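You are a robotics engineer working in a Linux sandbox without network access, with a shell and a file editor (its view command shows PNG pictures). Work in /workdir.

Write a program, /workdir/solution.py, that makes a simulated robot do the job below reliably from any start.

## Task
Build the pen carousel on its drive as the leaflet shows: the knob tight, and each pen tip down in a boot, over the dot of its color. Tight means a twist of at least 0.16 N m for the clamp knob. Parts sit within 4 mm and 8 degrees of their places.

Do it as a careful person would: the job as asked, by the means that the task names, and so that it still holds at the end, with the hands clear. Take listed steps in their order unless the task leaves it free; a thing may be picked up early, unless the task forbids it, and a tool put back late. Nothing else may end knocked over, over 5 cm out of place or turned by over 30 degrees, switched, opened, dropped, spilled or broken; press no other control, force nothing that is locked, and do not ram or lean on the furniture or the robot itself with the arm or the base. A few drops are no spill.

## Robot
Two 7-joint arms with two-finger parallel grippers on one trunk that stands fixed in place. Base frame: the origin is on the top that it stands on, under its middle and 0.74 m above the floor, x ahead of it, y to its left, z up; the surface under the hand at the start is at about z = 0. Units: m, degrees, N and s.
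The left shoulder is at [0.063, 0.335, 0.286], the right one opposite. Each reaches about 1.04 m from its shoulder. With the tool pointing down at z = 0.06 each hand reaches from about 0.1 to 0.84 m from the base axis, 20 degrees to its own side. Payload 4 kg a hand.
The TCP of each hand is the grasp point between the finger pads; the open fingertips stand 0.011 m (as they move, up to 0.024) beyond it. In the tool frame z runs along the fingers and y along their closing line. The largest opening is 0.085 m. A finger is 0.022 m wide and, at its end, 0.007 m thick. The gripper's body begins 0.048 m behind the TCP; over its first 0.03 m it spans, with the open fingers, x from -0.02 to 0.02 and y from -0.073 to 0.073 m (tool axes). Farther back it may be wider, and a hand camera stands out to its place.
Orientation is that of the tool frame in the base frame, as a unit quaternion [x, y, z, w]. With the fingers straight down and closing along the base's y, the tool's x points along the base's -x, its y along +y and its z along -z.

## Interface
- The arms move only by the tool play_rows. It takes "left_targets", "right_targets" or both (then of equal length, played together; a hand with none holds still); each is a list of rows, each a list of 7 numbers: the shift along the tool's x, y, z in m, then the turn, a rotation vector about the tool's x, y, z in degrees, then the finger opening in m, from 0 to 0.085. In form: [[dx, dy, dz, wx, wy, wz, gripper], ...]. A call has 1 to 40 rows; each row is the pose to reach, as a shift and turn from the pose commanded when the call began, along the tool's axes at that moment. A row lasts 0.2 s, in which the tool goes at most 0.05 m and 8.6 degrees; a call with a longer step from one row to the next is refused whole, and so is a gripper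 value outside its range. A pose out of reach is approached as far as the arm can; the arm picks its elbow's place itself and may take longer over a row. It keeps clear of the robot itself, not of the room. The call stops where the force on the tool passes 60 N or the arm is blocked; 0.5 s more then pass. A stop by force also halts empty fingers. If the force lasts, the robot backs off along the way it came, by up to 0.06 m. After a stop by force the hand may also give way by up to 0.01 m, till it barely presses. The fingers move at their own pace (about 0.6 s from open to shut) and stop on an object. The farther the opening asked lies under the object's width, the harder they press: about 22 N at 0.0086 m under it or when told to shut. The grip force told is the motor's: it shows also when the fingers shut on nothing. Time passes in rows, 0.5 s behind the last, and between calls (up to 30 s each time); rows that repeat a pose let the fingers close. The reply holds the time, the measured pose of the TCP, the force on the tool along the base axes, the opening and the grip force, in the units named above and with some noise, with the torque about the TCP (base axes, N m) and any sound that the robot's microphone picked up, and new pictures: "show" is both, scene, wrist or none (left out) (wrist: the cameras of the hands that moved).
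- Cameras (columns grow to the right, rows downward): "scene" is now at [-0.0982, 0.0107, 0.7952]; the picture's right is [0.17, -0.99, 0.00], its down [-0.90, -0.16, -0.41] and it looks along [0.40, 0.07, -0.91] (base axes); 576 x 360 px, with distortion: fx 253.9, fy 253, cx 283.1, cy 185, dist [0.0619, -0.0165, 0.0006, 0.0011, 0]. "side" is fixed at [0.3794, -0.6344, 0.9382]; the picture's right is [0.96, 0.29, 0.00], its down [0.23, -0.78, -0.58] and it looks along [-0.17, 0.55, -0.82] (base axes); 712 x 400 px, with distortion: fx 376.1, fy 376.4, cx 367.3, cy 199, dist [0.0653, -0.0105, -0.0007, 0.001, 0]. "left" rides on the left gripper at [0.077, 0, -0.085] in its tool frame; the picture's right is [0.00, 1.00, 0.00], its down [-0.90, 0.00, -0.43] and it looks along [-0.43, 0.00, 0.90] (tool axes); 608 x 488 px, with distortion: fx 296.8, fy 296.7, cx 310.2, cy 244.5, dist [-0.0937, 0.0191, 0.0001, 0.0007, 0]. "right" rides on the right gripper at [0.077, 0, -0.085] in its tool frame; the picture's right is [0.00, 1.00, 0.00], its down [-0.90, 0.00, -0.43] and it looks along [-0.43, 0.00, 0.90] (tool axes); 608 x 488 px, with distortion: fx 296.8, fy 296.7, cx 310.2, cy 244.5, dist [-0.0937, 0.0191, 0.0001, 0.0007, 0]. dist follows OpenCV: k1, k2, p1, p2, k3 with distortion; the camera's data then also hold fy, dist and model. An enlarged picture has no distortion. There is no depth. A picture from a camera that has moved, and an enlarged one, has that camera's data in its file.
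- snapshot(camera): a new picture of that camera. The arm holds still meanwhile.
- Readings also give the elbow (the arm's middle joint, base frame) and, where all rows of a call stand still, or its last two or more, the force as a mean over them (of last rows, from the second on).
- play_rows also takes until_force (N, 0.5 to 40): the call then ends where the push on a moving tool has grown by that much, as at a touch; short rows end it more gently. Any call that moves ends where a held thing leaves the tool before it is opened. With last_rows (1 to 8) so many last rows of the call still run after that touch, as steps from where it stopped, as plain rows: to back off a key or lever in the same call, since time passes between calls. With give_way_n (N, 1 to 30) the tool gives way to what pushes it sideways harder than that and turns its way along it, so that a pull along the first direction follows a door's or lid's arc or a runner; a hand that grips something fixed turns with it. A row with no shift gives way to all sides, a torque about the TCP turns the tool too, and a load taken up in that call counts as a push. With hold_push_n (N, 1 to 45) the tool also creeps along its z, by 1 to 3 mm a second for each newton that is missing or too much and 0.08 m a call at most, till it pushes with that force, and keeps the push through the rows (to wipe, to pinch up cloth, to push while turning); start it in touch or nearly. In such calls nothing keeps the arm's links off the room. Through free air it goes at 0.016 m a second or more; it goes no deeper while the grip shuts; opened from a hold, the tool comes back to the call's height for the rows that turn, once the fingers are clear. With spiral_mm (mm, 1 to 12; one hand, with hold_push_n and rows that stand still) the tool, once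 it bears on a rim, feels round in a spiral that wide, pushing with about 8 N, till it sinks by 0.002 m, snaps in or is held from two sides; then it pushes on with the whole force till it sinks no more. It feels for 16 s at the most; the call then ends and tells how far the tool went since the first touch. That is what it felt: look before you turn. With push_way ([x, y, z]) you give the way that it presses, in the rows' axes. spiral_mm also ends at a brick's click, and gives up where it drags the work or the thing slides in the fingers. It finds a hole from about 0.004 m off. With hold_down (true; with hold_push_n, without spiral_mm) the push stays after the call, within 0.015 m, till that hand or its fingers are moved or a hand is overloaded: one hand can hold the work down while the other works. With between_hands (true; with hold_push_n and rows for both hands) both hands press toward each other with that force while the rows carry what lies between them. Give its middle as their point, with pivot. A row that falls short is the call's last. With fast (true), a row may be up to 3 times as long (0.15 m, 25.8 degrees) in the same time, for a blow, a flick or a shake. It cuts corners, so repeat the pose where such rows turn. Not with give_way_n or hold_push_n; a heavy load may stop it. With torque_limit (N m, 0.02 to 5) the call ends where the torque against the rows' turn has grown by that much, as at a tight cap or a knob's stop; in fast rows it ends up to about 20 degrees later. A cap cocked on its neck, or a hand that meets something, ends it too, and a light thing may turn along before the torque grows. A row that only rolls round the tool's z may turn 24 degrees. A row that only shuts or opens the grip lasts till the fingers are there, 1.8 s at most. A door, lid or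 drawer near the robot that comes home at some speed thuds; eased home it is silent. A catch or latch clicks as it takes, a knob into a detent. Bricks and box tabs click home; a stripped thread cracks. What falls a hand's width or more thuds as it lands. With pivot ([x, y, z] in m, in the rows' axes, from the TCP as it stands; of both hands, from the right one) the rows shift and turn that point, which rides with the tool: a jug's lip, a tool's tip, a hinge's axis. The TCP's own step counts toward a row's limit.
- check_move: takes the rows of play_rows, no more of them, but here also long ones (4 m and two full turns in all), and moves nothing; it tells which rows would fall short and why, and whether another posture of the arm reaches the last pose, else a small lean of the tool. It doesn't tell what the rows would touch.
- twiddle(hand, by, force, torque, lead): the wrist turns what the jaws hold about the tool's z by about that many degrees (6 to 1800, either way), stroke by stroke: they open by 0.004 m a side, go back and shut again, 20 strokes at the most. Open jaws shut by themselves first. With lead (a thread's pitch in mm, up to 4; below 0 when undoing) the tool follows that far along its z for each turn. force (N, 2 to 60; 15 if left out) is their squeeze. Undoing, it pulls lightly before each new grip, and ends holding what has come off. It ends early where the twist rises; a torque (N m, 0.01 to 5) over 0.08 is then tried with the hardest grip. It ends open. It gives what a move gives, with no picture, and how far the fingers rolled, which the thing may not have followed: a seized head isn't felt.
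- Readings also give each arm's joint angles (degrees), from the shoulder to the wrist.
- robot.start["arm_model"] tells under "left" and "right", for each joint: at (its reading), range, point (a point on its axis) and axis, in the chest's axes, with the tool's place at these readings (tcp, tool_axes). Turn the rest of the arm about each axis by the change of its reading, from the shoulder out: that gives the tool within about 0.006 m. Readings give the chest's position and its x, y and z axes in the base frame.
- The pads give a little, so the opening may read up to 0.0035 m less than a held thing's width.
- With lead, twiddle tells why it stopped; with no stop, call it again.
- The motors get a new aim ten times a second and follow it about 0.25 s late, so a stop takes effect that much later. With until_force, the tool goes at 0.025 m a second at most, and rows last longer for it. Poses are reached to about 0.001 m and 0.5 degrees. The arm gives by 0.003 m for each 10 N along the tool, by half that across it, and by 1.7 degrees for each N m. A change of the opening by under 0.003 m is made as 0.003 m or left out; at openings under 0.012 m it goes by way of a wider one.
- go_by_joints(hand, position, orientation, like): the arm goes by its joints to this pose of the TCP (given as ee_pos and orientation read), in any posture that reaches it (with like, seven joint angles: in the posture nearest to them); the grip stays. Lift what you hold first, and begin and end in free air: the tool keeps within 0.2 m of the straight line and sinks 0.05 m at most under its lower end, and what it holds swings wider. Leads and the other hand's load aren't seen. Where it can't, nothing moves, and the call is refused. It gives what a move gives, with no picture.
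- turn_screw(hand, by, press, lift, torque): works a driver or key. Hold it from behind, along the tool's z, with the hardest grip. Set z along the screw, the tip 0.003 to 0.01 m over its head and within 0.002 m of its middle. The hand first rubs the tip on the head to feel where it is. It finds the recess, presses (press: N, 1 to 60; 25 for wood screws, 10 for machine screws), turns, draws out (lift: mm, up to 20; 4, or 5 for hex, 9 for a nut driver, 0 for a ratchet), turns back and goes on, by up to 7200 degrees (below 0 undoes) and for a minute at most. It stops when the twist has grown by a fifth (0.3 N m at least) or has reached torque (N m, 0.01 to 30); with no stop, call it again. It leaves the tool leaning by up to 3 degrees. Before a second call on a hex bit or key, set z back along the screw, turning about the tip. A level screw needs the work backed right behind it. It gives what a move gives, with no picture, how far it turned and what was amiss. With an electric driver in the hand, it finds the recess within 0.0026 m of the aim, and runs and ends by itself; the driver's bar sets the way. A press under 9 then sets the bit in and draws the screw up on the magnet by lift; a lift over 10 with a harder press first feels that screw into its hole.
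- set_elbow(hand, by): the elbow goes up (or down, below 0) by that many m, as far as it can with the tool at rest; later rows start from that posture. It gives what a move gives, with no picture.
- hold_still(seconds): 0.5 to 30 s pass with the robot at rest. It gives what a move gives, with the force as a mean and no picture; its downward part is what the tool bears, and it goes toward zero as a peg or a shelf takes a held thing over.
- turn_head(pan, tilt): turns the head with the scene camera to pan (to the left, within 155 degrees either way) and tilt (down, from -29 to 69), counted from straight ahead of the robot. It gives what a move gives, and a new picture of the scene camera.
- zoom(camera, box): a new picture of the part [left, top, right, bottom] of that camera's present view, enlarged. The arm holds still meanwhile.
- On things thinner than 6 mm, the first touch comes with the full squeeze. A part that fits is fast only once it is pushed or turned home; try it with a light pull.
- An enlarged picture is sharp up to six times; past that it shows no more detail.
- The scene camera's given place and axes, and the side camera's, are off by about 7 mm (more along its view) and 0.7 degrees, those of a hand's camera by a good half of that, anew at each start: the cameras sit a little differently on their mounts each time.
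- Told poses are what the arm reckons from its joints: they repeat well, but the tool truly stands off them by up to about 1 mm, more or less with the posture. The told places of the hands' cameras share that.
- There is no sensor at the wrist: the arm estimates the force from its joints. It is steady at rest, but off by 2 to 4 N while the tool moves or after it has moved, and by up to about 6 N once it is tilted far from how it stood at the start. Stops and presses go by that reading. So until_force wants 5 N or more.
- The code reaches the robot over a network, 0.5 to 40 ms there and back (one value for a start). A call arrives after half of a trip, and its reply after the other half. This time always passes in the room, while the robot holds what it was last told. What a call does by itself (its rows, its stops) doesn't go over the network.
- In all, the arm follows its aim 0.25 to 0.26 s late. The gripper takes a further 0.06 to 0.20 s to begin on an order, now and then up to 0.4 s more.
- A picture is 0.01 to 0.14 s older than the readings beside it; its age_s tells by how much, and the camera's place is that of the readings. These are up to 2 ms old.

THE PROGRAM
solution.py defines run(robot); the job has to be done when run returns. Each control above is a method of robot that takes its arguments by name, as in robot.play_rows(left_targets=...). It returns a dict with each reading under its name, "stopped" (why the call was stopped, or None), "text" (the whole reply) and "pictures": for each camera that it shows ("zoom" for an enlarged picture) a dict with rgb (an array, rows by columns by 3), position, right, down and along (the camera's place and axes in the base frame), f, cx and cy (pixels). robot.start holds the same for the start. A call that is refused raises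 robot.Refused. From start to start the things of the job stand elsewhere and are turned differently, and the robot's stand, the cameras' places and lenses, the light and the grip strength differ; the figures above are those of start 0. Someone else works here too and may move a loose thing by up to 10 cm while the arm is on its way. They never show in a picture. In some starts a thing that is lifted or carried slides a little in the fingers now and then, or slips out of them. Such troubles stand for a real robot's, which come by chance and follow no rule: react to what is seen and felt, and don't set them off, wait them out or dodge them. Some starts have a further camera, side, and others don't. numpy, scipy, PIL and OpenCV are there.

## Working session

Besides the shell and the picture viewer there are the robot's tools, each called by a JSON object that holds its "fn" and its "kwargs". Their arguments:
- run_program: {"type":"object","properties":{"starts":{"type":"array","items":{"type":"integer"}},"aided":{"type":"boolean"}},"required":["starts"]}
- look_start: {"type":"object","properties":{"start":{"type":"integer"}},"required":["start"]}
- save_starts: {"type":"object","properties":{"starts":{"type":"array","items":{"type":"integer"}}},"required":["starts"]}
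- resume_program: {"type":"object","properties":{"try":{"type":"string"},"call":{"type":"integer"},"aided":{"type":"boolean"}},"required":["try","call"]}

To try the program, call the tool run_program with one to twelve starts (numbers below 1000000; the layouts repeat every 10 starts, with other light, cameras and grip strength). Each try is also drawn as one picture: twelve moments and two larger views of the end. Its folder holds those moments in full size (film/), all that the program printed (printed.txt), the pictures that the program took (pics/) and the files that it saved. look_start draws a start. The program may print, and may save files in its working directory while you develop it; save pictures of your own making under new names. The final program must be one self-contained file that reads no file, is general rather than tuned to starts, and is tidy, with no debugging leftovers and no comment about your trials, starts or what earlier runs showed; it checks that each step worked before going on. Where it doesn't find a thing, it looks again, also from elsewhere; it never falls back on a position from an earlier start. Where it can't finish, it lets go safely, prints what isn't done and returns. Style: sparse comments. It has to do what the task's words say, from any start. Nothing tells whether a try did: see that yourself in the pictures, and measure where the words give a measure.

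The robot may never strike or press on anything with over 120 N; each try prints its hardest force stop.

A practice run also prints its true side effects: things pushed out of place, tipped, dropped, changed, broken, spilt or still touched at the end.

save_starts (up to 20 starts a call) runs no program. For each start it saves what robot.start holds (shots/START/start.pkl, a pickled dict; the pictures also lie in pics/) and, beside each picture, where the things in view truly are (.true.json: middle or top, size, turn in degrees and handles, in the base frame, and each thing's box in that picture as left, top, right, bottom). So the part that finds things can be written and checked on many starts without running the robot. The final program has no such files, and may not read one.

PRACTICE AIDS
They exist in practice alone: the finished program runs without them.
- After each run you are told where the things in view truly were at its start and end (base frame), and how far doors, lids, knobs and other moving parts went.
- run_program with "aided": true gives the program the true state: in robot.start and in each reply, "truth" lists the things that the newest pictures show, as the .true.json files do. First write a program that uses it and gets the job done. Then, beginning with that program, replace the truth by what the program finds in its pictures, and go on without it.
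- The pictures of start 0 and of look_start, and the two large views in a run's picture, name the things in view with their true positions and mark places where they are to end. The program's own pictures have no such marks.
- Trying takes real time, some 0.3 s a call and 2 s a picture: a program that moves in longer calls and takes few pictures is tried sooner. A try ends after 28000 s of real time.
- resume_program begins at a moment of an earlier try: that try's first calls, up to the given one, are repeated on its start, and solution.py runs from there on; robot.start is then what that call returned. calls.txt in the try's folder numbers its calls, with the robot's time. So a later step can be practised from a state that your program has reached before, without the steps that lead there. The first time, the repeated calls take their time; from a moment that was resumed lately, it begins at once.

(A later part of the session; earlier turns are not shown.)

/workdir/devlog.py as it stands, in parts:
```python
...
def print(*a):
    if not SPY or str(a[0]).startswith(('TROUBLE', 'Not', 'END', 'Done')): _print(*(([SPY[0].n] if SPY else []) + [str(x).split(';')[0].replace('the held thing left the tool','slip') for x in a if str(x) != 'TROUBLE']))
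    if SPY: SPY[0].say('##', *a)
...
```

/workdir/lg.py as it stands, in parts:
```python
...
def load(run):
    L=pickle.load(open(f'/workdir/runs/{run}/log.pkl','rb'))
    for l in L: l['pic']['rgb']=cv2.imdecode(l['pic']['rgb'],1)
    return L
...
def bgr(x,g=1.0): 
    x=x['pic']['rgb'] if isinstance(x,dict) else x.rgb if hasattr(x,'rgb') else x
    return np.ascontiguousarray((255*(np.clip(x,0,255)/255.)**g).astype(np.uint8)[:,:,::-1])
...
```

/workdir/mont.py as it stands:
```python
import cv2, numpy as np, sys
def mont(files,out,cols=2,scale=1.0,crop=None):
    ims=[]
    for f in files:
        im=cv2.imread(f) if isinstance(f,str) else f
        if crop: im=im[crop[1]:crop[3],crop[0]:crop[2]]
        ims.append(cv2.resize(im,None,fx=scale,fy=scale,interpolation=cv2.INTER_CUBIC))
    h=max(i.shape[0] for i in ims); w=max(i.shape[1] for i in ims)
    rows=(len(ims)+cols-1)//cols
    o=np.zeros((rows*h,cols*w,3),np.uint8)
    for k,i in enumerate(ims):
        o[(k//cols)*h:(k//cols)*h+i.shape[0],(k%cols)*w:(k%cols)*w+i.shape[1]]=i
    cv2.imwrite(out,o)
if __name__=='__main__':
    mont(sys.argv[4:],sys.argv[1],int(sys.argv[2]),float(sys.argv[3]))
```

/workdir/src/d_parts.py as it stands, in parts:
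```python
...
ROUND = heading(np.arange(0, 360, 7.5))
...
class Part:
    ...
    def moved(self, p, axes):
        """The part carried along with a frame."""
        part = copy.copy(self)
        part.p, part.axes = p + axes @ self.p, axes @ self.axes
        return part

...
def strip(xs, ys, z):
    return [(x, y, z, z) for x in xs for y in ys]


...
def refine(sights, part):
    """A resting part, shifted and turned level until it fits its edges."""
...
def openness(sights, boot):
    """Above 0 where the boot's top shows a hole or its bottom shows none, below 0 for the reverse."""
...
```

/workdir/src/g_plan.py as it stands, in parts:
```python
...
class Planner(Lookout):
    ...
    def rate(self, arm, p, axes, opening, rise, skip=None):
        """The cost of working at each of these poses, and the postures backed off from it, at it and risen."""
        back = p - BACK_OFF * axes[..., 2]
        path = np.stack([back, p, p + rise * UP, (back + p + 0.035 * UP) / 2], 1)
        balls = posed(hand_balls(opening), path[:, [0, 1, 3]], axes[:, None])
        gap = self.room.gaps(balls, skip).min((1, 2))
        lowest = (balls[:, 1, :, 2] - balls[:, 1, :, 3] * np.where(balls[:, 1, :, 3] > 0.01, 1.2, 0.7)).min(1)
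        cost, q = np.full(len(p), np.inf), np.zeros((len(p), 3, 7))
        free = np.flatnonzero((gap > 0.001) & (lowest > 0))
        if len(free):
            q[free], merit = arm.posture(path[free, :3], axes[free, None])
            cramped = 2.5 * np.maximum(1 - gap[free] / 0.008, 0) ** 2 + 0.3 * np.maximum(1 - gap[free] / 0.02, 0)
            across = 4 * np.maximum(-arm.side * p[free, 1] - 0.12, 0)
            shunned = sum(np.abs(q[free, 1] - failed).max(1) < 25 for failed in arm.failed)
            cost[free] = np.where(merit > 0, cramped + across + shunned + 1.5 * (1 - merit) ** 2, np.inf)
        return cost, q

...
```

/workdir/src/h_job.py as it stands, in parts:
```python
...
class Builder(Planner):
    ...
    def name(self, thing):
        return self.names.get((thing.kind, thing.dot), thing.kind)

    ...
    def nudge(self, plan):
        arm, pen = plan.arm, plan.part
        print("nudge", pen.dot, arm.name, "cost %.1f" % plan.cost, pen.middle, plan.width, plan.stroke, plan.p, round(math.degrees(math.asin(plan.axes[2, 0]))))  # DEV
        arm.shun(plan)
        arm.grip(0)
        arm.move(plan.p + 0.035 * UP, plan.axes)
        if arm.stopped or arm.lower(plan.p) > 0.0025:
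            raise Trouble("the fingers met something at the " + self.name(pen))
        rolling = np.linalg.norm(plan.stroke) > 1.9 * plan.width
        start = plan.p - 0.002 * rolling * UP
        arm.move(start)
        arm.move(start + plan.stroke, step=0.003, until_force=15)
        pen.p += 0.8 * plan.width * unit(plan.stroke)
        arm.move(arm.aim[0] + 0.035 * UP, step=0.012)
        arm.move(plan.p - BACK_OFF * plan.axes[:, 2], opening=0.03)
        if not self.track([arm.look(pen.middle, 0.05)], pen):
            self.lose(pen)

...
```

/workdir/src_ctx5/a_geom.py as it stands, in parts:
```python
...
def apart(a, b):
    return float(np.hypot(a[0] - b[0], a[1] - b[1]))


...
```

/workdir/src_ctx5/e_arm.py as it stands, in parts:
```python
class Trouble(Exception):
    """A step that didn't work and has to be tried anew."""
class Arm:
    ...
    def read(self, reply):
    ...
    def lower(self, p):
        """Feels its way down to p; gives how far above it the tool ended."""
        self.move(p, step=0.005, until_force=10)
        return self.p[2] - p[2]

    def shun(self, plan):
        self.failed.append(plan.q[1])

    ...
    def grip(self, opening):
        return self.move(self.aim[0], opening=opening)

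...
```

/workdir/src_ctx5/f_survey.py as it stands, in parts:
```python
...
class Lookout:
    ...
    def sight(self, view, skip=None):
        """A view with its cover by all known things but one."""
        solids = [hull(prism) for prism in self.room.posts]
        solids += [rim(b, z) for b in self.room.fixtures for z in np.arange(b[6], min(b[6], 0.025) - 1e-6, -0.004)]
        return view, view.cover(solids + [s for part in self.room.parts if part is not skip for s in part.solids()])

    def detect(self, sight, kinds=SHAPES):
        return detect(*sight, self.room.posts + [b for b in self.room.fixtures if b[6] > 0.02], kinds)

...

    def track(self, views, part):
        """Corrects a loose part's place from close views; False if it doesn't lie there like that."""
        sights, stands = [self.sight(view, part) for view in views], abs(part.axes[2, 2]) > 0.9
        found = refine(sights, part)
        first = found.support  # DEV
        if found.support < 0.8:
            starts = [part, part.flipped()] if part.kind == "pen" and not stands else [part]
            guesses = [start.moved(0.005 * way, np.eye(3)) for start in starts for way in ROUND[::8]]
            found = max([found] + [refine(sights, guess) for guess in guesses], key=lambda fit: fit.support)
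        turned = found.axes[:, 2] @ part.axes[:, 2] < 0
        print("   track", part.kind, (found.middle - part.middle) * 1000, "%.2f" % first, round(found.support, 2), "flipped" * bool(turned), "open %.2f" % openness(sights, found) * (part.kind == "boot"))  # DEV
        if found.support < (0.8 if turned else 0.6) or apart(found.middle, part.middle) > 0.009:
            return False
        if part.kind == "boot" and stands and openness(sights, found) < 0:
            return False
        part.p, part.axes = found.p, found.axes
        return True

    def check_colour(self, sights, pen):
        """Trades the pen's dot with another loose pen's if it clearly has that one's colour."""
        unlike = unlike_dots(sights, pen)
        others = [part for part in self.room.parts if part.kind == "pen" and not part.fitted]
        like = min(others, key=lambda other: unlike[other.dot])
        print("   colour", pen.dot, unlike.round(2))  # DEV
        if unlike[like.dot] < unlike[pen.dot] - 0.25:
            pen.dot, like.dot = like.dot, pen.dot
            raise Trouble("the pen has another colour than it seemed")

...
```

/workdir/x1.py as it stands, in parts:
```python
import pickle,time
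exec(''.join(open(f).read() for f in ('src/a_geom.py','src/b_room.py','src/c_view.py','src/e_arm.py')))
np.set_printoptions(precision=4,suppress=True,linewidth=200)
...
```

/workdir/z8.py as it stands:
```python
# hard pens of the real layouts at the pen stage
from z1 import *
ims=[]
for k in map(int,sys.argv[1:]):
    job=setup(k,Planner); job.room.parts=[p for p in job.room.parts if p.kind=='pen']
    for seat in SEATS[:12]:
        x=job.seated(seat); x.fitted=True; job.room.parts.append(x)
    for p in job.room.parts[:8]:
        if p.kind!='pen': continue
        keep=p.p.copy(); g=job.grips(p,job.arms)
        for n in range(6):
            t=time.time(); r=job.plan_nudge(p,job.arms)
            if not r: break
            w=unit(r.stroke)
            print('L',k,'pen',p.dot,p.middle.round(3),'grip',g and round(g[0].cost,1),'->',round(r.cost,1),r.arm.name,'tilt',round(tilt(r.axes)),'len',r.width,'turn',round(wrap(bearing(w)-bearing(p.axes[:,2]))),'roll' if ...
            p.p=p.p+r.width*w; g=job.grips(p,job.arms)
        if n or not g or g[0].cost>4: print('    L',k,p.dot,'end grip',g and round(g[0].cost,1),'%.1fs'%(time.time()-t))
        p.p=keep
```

View /workdir/v/a.png

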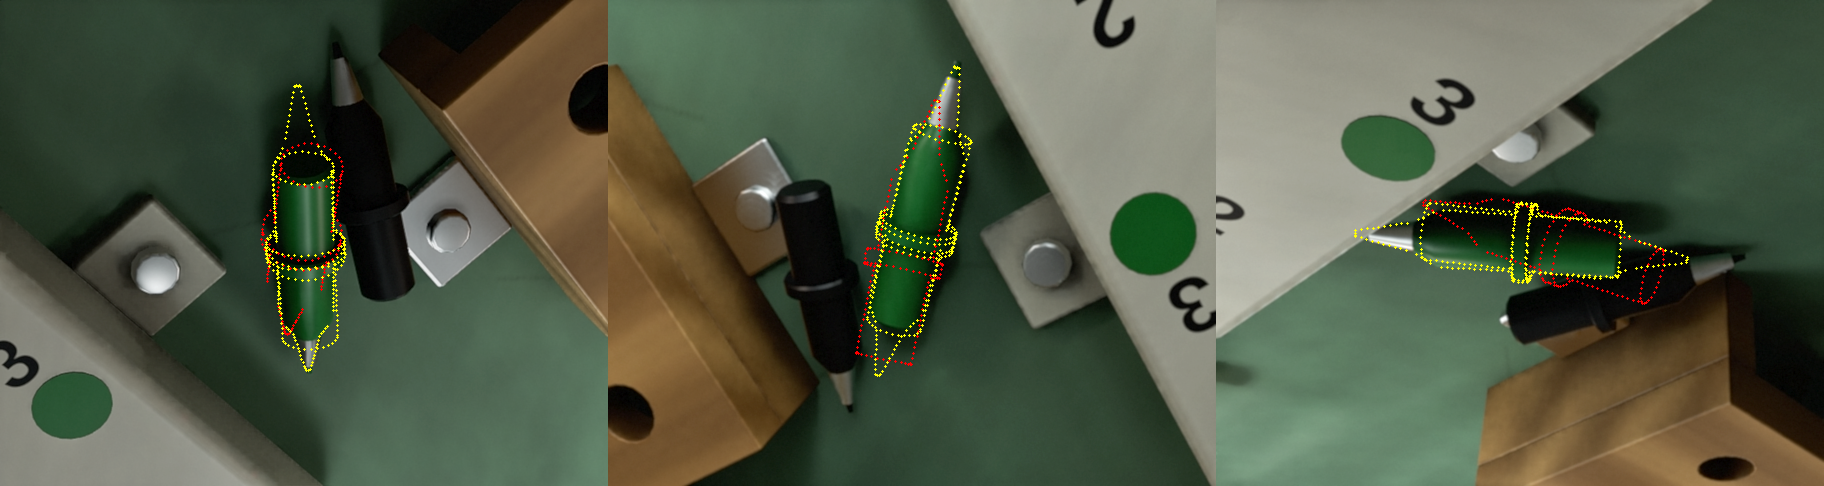

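```bash
cd /workdir && python - <<'E'
def sub(f,a,b):
    s=open(f).read(); assert s.count(a)==1,(f,a,s.count(a)); open(f,'w').write(s.replace(a,b))
def between(f,a,b,new):
    s=open(f).read(); i=s.index(a); j=s.index(b,i); open(f,'w').write(s[:i]+new+s[j:])
f='src/f_survey.py'
between(f,'    def track(self, views, part):','    def check_colour','''    def track(self, views, part):
        """Corrects a loose part's place from close views; False if it doesn't lie there like that."""
        def merit(fit):
            pitch = max(abs(fit.axes[2, 2]) - max(abs(part.axes[2, 2]), 0.15) - 0.03, 0)
            return fit.support - 0.1 * (fit.axes[:, 2] @ part.axes[:, 2] < 0) - pitch - 5 * max(apart(fit.middle, part.middle) - 0.008, 0)

        sights = [self.sight(view, part) for view in views]
        found = refine(sights, part)
        first = merit(found)  # DEV
        if merit(found) < 0.85:
            guesses = [part.moved(0.005 * way, np.eye(3)) for way in ROUND[::8]] + self.detect(sights[0], [part.kind])
            found = max([found] + [refine(sights, guess) for guess in guesses if apart(guess.middle, part.middle) < 0.02], key=merit)
        print("   track", part.kind, (found.middle - part.middle) * 1000, "%.2f" % first, round(merit(found), 2), "flipped" * bool(found.axes[:, 2] @ part.axes[:, 2] < 0), "open %.2f" % openness(sights, found) * (part.kind == "boot"))  # DEV
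        if merit(found) < 0.62 or (part.kind == "boot" and abs(found.axes[2, 2]) > 0.9 and openness(sights, found) < 0):
            return False
        part.p, part.axes = found.p, found.axes
        return True

''')
sub('src/e_arm.py','self.failed.append(plan.q[1])','self.failed.append(plan)')
sub('src/g_plan.py','''            shunned = sum(np.abs(q[free, 1] - failed).max(1) < 25 for failed in arm.failed)
''','''            shunned = sum(0.5 * (np.abs(q[free, 1] - failed.q[1]).max(1) < 25)
                          + 1.5 * ((np.linalg.norm(p[free] - failed.p, axis=1) < 0.006) & (axes[free, :, 2] @ failed.axes[:, 2] > 0.98))
                          for failed in arm.failed)
''')
sub('src/h_job.py','''        arm.shun(plan)
        arm.grip(0)
''','''        arm.grip(0)
''')
sub('src/h_job.py','''        if arm.stopped or arm.lower(plan.p) > 0.0025:
            raise Trouble("the fingers met something at the " + self.name(pen))
''','''        if arm.stopped or arm.lower(plan.p) > 0.0025:
            arm.shun(plan)
            raise Trouble("the fingers met something at the " + self.name(pen))
''')
E
python z8.py 0 2 5 7 8; python x9.py 0 1 2 3 5 6 7 8 9 | grep -c .;  python x9.py 0 1 2 3 5 6 7 8 9 | grep "NONE\|layout\|-> c[2-9]"
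```

```text
L 0 pen 6 [ 0.299 -0.092  0.008] grip [] -> 8.9 left tilt 0 len 0.005 turn 90 roll 1.7s
L 0 pen 6 [ 0.302 -0.088  0.008] grip [] -> 7.9 left tilt 0 len 0.005 turn 90 roll 0.9s
    L 0 6 end grip 6.1 3.0s
    L 0 4 end grip [] 0.7s
L 2 pen 6 [ 0.174 -0.104  0.009] grip [] -> 8.3 left tilt 0 len 0.005 turn -90 roll 0.8s
    L 2 6 end grip 3.9 0.2s
L 5 pen 1 [ 0.226 -0.011  0.008] grip [] -> 8.0 right tilt 0 len 0.005 turn -90 roll 3.1s
L 5 pen 1 [ 0.221 -0.012  0.008] grip [] -> 7.9 right tilt 0 len 0.01 turn -90 roll 2.6s
    L 5 1 end grip 1.3 0.3s
    L 5 3 end grip 4.8 1.3s
    L 7 1 end grip 6.0 3.7s
L 7 pen 0 [ 0.19  -0.423  0.008] grip [] -> 8.6 right tilt -30 len 0.015 turn -180 push 8.9s
L 7 pen 0 [ 0.175 -0.423  0.008] grip [] -> 8.5 right tilt -30 len 0.015 turn -180 push 6.9s
L 7 pen 0 [ 0.16  -0.422  0.008] grip [] -> 8.5 right tilt -30 len 0.015 turn -90 push 2.8s
    L 7 0 end grip 2.4 0.2s
L 8 pen 7 [ 0.514 -0.269  0.008] grip 4.3 -> 6.9 right tilt -15 len 0.015 turn -180 push 3.1s
    L 8 7 end grip 2.0 0.2s
145
Still running in the background as job /tmp/bash_jobs.1000/9e073c9aaa84 (pid 5540).
```

```bash
cd /workdir && for r in 60 61 65 67 68; do grep "^## *\(take boot\|load boot\|carrier\|seat Seat(kind='boot\|confirm boot\)\|zoom" runs/017_start$r/trace.txt | awk '/zoom/{z=$NF; next} /take boot/{on=1; t=$5" t"$NF; next} /load boot/{l="#"z" "$0; next} /carrier/{c=$0; next} /seat/{print t, l, c, $0}' | sed -e 's/## *//g' -e "s/Seat(kind='boot', //" -e 's/load boot//' -e 's/  */ /g' | python3 -c "
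import sys,re
for l in sys.stdin:
    l=re.sub(r'-?\d+\.\d{3,}',lambda m:'%.1f'%float(m.group()),l); print('$r',l.strip()[:170])"; done
```

```text
60 left t-15 #22 [-0.3 0.2 -0.2 ] 0.90 [0. 0.5 0. ] 0.89 carrier [-0.1 0.7 -0.0] 0.1 0.82 seat dot=0) fall 0.2 cost 0.8 [ 0.3 -0.1 -0.4]
60 left t-15 #26 [-0.5 0.5 -0.4] 0.86 [ 0. -3.4 0. ] 0.81 carrier [-0.1 0.2 -0.1] 0.0 0.75 seat dot=1) fall 0.2 cost 0.9 [-0.3 -0.0 -0.3]
60 right t0 #35 [-0.6 0.8 -0.4] 0.58 [ 0. -1.7 -0. ] 0.60 carrier [-0.2 0.2 -0.2 ] -0.0 0.76 seat dot=2) fall 0.2 cost 0.8 [ 0.3 -0.0 -0.35 ]
60 right t-15 #39 [-0.8 1.1 -0.5] 0.89 [ 0. 0.5 -0. ] 0.87 carrier [-0.5 -0.3 -0.2] -0.4 0.72 seat dot=3) fall 0.3 cost 1.1 [ 0.4 0.5 -0.3]
60 right t0 #44 [-0.4 0.2 -0.3] 0.42 [-0. -5.8 0. ] 0.57 carrier [ 0.4 -0.0 -0.0] -0.7 0.74 seat dot=4) fall 0.6 cost 0.7 [-0.0 -0.4 0.1]
60 right t0 #48 [-0.1 0.8 -0.0] 0.51 [-0. -0.9 0. ] 0.49 carrier [ 0.0 -0.2 0.0] -0.9 0.76 seat dot=5) fall 0.1 cost 0.9 [-0.4 -0.1 -0.4 ]
60 right t0 #52 [-0.4 0.7 -0.3 ] 0.63 [ 0. -0.6 0. ] 0.64 carrier [-0.0 -0.1 0.0] -0.9 0.74 seat dot=6) fall 0.5 cost 0.9 [-0.4 -0.4 -0.0]
60 right t0 #56 [-0.3 0.5 -0.2] 0.49 [-0. -0.5 0. ] 0.50 carrier [ 0.3 0.0 -0.1] -0.7 0.70 seat dot=7) fall 0.5 cost 1.0 [-0.2 0.1 -0.1]
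61 left t0 #22 [-0.6 -1.1 -0.4] 0.71 [-0. -0.7 0. ] 0.74 carrier [-0.0 -0.1 0.0] -0.1 0.80 seat dot=0) fall 3.0 cost 0.9 [0.8 0.1 2.5 ]
61 left t0 #24 [-0.7 0.3 -0.5] 0.74 [0. 0.6 0. ] 0.72 carrier [ 0.1 -0.3 0.0] -0.6 0.79 seat dot=0) fall 3.6 cost 0.9 [0.5 0.2 3.1]
61 left t-15 #27 [-0.1 1.1 -0.1] 0.87 [-0. 0.2 0. ] 0.84 carrier [ 0.2 -0.0 -0.2] -0.6 0.83 seat dot=0) fall 0.4 cost 1.0 [-0.2 0.3 -0.2]
61 left t0 #32 [-0.1 0.2 -0.0] 0.59 [-0. -1.7 -0. ] 0.65 carrier [ 0.1 0.2 -0.1] -0.6 0.76 seat dot=1) fall 0.4 cost 0.8 [ 0.2 0.0 -0.1]
61 right t0 #36 [-0.5 1.0 -0.3] 0.68 [-0. -2.3 -0. ] 0.63 carrier [ 0.2 -0.1 0.1] -0.5 0.79 seat dot=2) fall 0.3 cost 0.7 [-0.0 -0.5 -0.25 ]
61 right t0 #40 [0.4 0.6 0.3] 0.71 [0. 1.1 0. ] 0.69 carrier [-0.1 -0.1 0.0] -0.3 0.87 seat dot=3) fall -0.2 cost 0.8 [-0.0 -0.6 -0.8]
61 right t0 #44 [-0.3 0.9 -0.2 ] 0.69 [-0. 0.2 0. ] 0.68 carrier [ 0.3 -0.3 0.0] -1.2 0.87 seat dot=4) fall -0.1 cost 0.7 [-0.1 0.1 -0.7]
61 right t0 #48 [ 0.1 -0.2 0.1] 0.59 [ 0. -2.1 0. ] 0.64 carrier [ 0.24 -0.0 0.0] -1.2 0.87 seat dot=5) fall 0.8 cost 0.9 [-0.1 -0.5 0.2]
61 right t15 #52 [0.3 0.3 0.2] 0.71 [-0. -1.0 0. ] 0.74 carrier [0.1 0.1 0.0] -1.4 0.85 seat dot=6) fall 0.2 cost 0.8 [ 0.2 0.2 -0.4]
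61 right t15 #56 [0.4 0.4 0.3] 0.74 [ 0. 0.3 -0. ] 0.70 carrier [0.1 0.0 0.0] -1.2 0.85 seat dot=7) fall 0.2 cost 1.0 [ 0.02 0.1 -0.3]
65 left t0 #22 [-0.4 1.1 -0.3] 0.54 [ 0. 0.6 -0. ] 0.51 carrier [ 0.2 -0.1 -0.1] -0.2 0.74 seat dot=0) fall 0.4 cost 0.8 [-0.1 -0.1 -0.1]
65 left t0 #27 [0.2 0.1 0.1] 0.48 [-0. -2.9 0. ] 0.46 carrier [ 0.4 0.1 -0.1] -0.2 0.71 seat dot=1) fall 0.1 cost 0.7 [-0.2 -0.1 -0.4]
65 left t0 #31 [0.3 0.6 0.21 ] 0.58 [-0. 2.2 -0. ] 0.54 carrier [ 0.4 0.3 -0.1] 0.1 0.76 seat dot=2) fall 0.5 cost 0.7 [-0.3 0.3 -0.0]
65 left t0 #35 [0.2 1.03 0.1] 0.62 [ 0. -1.5 0. ] 0.72 carrier [ 0.2 0.0 -0.0] -0.2 0.74 seat dot=3) fall 0.7 cost 0.7 [0.2 0.1 0.1]
65 right t15 #39 [ 0.3 -0.1 0.2] 0.47 [ 0. -6.4 -0. ] 0.47 carrier [-0.0 -0.1 0.0] -0.3 0.77 seat dot=4) fall 0.7 cost 0.8 [0.5 0.0 0.2]
65 right t-15 #43 [ 0.1 -1.6 0.1] 0.82 [ 0. -0.4 0. ] 0.82 carrier [ 0.4 -0.3 -0.1] -0.3 0.74 seat dot=5) fall 0.3 cost 1.2 [ 0.3 -0.1 -0.2]
65 right t0 #47 [ 0.3 -0.5 0.2] 0.50 [0. 2.9 0. ] 0.43 carrier [ 0.2 -0.2 -0.2] -0.0 0.66 seat dot=6) fall 0.3 cost 0.8 [ 0.4 0.1 -0.3]
65 right t0 #51 [ 0.2 -1.1 0.1] 0.53 [ 0. -1.4 -0. ] 0.53 carrier [ 0.4 -0.1 -0.0] -0.4 0.67 seat dot=7) fall 0.5 cost 1.6 [ 0.3 -0.1 -0.0]
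67 left t-1 #28 [ 0.5 -0.2 0.4] 0.72 [-0. -2.5 -0. ] 0.75 carrier [ 0.1 0.0 -0.0] -0.1 0.89 seat dot=0) fall 0.4 cost 0.7 [-0.4 0.1 -0.2]
67 left t0 #32 [-0.2 0.8 -0.2] 0.53 [-0. 3.1 0. ] 0.54 carrier [-0.3 -0.0 0.0] 0.4 0.90 seat dot=1) fall 0.0 cost 0.9 [-0.4 0.3 -0.5]
67 left t0 #36 [ 0.0 -1.1 0.0] 0.68 [ 0. -1.2 0. ] 0.64 carrier [-0.2 0.1 -0.1 ] 0.3 0.76 seat dot=2) fall 0.2 cost 1.0 [-0.2 0.1 -0.4]
67 left t0 #40 [-0.1 -0.3 -0.1] 0.63 [-0. -1.0 0. ] 0.62 carrier [ 0.1 -0.0 0.1] 0.8 0.81 seat dot=3) fall 0.6 cost 0.7 [0.0 0.4 0.1]
67 left t0 #44 [-0.1 0.3 -0.1] 0.58 [ 0. -1.6 -0. ] 0.60 carrier [ 0.1 -0.1 0.0] 0.6 0.75 seat dot=4) fall -0.3 cost 0.8 [-0.1 0.4 -0.8]
67 left t0 #48 [-0.5 1.1 -0.4] 0.56 [ 0. -1.5 0. ] 0.56 carrier [-0.0 0.1 0.0 ] 0.2 0.76 seat dot=5) fall 0.4 cost 0.8 [-0.4 -0.0 -0.1]
67 left t-15 #52 [-0.1 1.9 -0.1] 0.79 [-0. -4.1 -0. ] 0.84 carrier [0.3 0.2 0.2] -1.0 0.72 seat dot=6) fall 0.5 cost 1.3 [-0.2 -0.0 -0.0]
67 right t0 #56 [ 0.4 -0.2 0.2] 0.48 [-0. -1.2 -0. ] 0.42 carrier [ 0.0 0.2 -0.1] -1.2 0.62 seat dot=7) fall 0.4 cost 1.1 [ 0.0 -0.4 -0.2]
68 left t-15 #22 [-0.1 1.4 -0.1] 0.78 [-0. -4.2 -0. ] 0.78 carrier [ 0.3 -0.2 -0.2] -0.1 0.81 seat dot=0) fall 0.3 cost 1.2 [ 0.2 -0.3 -0.3]
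68 left t0 #26 [0.2 0.8 0.1] 0.47 [-0. 1.9 0. ] 0.46 carrier [ 0.4 0.1 -0.2] 0.1 0.74 seat dot=1) fall 0.5 cost 0.9 [ 0.2 -0.1 -0.1]
68 left t0 #30 [1.2 0.7 0.8] 0.73 [ 0. -1.0 -0. ] 0.79 carrier [ 0.2 0.1 -0.0] 0.4 0.88 seat dot=2) fall 5.0 cost 0.8 [0.2 0.2 4.4]
68 left t0 #34 [0.6 0.7 0.4] 0.70 [-0. -1.2 -0. ] 0.68 carrier [-0.3 -0.6 -0.0] -0.9 0.87 seat dot=2) fall 4.1 cost 0.8 [0.2 0.1 3.6]
68 left t0 #36 [0.5 0.8 0.3] 0.69 [-0. -1.1 -0. ] 0.71 carrier [-0.0 -0.1 -0.0] -0.2 0.87 seat dot=2) fall 0.5 cost 0.9 [-0.2 0.1 -0.0]
68 right t0 #40 [ 0.0 -0.3 0.0] 0.63 [ 0. -2.6 -0. ] 0.61 carrier [ 0.29 -0.3 -0.0] 0.0 0.81 seat dot=3) fall 0.3 cost 0.6 [-0.1 0.1 -0.2 ]
68 right t0 #44 [-0.6 0.6 -0.4] 0.50 [-0. -5.9 0. ] 0.70 carrier [ 0.2 -0.3 0.0] -0.1 0.79 seat dot=4) fall 0.9 cost 0.8 [0.1 0.1 0.35 ]
68 right t0 #48 [0.4 0.2 0.3] 0.46 [ 0. -3.4 -0. ] 0.60 carrier [ 0.4 -0.3 0.1] -0.3 0.79 seat dot=5) fall 0.1 cost 0.6 [-0.1 -0.1 -0.45 ]
68 right t0 #52 [-0.4 0.3 -0.3] 0.51 [ 0. -2.2 -0. ] 0.52 carrier [ 0.1 -0.1 0.0] 0.5 0.75 seat dot=6) fall 0.4 cost 0.8 [-0.3 0.4 -0.2]
68 right t15 #56 [0.3 0.4 0.2] 0.41 [-0. 2.0 0. ] 0.41 carrier [ 0.3 -0.1 -0.1] 0.6 0.71 seat dot=7) fall 3.9 cost 1.1 [ 0.2 -0.4 3.4]
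68 right t15 #58 [0.1 0.3 0.0] 0.40 [-0. 2.5 0. ] 0.43 carrier [ 0.2 0.0 -0.1] 0.3 0.73 seat dot=7) fall 4.4 cost 1.1 [-0.2 0.2 3.9 ]
68 right t0 #63 [-0.7 0.7 -0.5] 0.61 [ 0. -2.1 -0. ] 0.67 carrier [-0.1 0.0 -0.0] -0.1 0.71 seat dot=7) fall 0.5 cost 1.0 [ 0.1 0.2 -0.0]
```

```bash
cd /workdir && cat /tmp/bash_jobs.1000/9e073c9aaa84/stdout | tail -32; cat > z12.py <<'E'
from lg import *
ims=[]; cache={}
for a in sys.argv[1:]:
    r,i=a.split(':'); run='017_start'+r
    if run not in cache: cache[run]=load(run)
    l=cache[run][int(i)]; im=bgr(l,.6); cv2.putText(im,a,(5,25),0,.8,(0,255,255),2); ims.append(cv2.resize(im[60:430,100:500],(400,370)))
mont(ims,'v/a.png',4)
E
python z12.py 61:22 61:24 68:30 68:34 68:56 68:58 60:44 65:27
```

```text
L 0 pen 6 [ 0.299 -0.092  0.008] grip [] -> 8.9 left tilt 0 len 0.005 turn 90 roll 1.7s
L 0 pen 6 [ 0.302 -0.088  0.008] grip [] -> 7.9 left tilt 0 len 0.005 turn 90 roll 0.9s
    L 0 6 end grip 6.1 3.0s
    L 0 4 end grip [] 0.7s
L 2 pen 6 [ 0.174 -0.104  0.009] grip [] -> 8.3 left tilt 0 len 0.005 turn -90 roll 0.8s
    L 2 6 end grip 3.9 0.2s
L 5 pen 1 [ 0.226 -0.011  0.008] grip [] -> 8.0 right tilt 0 len 0.005 turn -90 roll 3.1s
L 5 pen 1 [ 0.221 -0.012  0.008] grip [] -> 7.9 right tilt 0 len 0.01 turn -90 roll 2.6s
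    L 5 1 end grip 1.3 0.3s
    L 5 3 end grip 4.8 1.3s
    L 7 1 end grip 6.0 3.7s
L 7 pen 0 [ 0.19  -0.423  0.008] grip [] -> 8.6 right tilt -30 len 0.015 turn -180 push 8.9s
L 7 pen 0 [ 0.175 -0.423  0.008] grip [] -> 8.5 right tilt -30 len 0.015 turn -180 push 6.9s
L 7 pen 0 [ 0.16  -0.422  0.008] grip [] -> 8.5 right tilt -30 len 0.015 turn -90 push 2.8s
    L 7 0 end grip 2.4 0.2s
L 8 pen 7 [ 0.514 -0.269  0.008] grip 4.3 -> 6.9 right tilt -15 len 0.015 turn -180 push 3.1s
    L 8 7 end grip 2.0 0.2s
145
```

View /workdir/v/a.png

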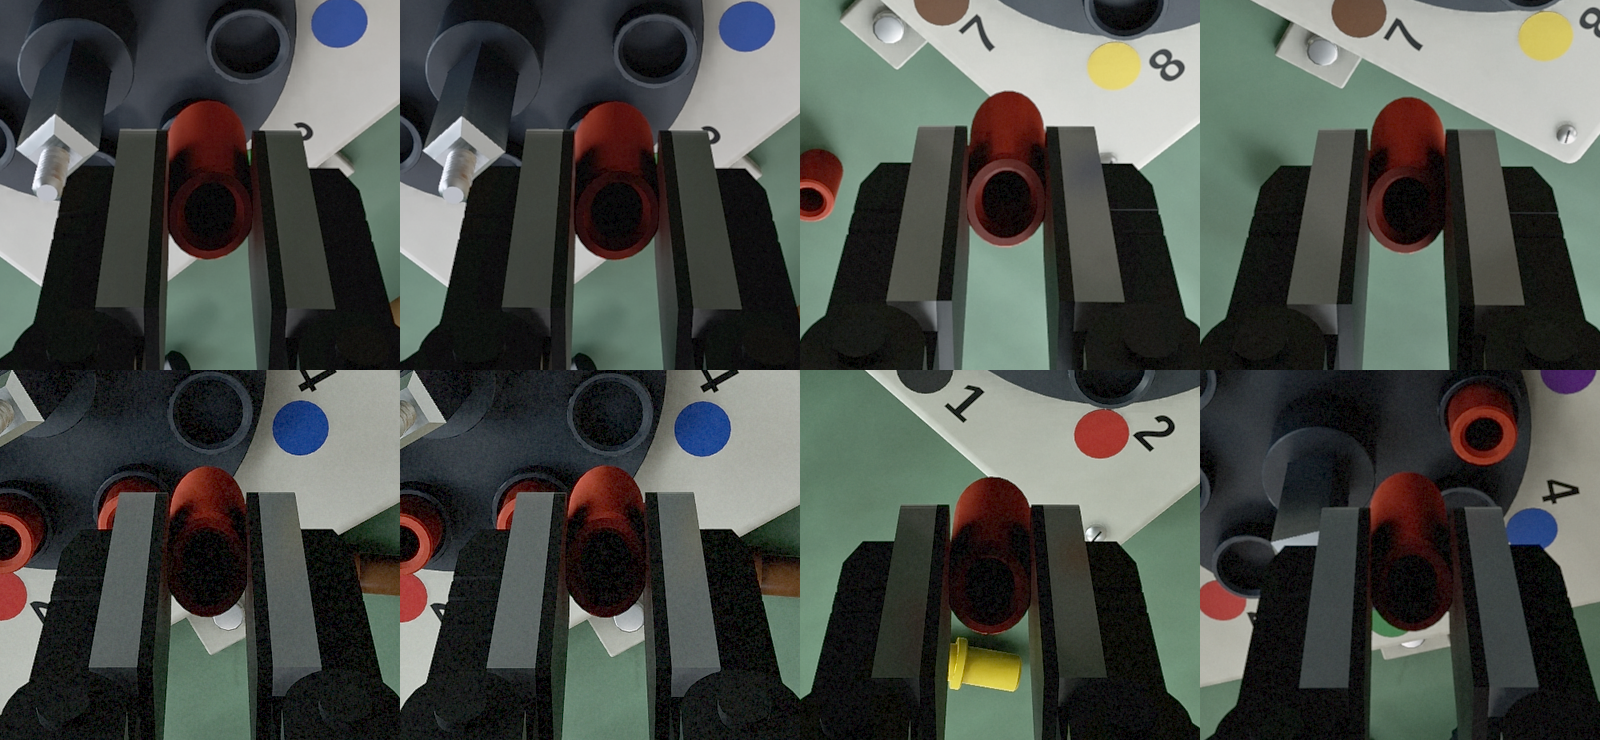

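```bash
cd /workdir; cat /tmp/bash_jobs.1000/9e073c9aaa84/stdout | tail -40; wc -l src/*.py; cat mk.sh; cat t3.py
```

```text
L 0 pen 6 [ 0.299 -0.092  0.008] grip [] -> 8.9 left tilt 0 len 0.005 turn 90 roll 1.7s
L 0 pen 6 [ 0.302 -0.088  0.008] grip [] -> 7.9 left tilt 0 len 0.005 turn 90 roll 0.9s
    L 0 6 end grip 6.1 3.0s
    L 0 4 end grip [] 0.7s
L 2 pen 6 [ 0.174 -0.104  0.009] grip [] -> 8.3 left tilt 0 len 0.005 turn -90 roll 0.8s
    L 2 6 end grip 3.9 0.2s
L 5 pen 1 [ 0.226 -0.011  0.008] grip [] -> 8.0 right tilt 0 len 0.005 turn -90 roll 3.1s
L 5 pen 1 [ 0.221 -0.012  0.008] grip [] -> 7.9 right tilt 0 len 0.01 turn -90 roll 2.6s
    L 5 1 end grip 1.3 0.3s
    L 5 3 end grip 4.8 1.3s
    L 7 1 end grip 6.0 3.7s
L 7 pen 0 [ 0.19  -0.423  0.008] grip [] -> 8.6 right tilt -30 len 0.015 turn -180 push 8.9s
L 7 pen 0 [ 0.175 -0.423  0.008] grip [] -> 8.5 right tilt -30 len 0.015 turn -180 push 6.9s
L 7 pen 0 [ 0.16  -0.422  0.008] grip [] -> 8.5 right tilt -30 len 0.015 turn -90 push 2.8s
    L 7 0 end grip 2.4 0.2s
L 8 pen 7 [ 0.514 -0.269  0.008] grip 4.3 -> 6.9 right tilt -15 len 0.015 turn -180 push 3.1s
    L 8 7 end grip 2.0 0.2s
145
  112 src/a_geom.py
   81 src/b_room.py
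  189 src/c_view.py
  360 src/d_parts.py
  204 src/e_arm.py
  274 src/f_survey.py
  215 src/g_plan.py
  350 src/h_job.py
 1785 total
#!/bin/sh
cat src/*.py devlog.py ${1:-t3.py} > solution.py && python -m py_compile solution.py
def run(robot):
    import traceback
    robot = Spy(robot); job = Builder(robot)
    try: job.build()
    except Exception as e:
        print('END', repr(e), [(f.name, f.lineno) for f in traceback.extract_tb(e.__traceback__)])
    finally: dump()
```

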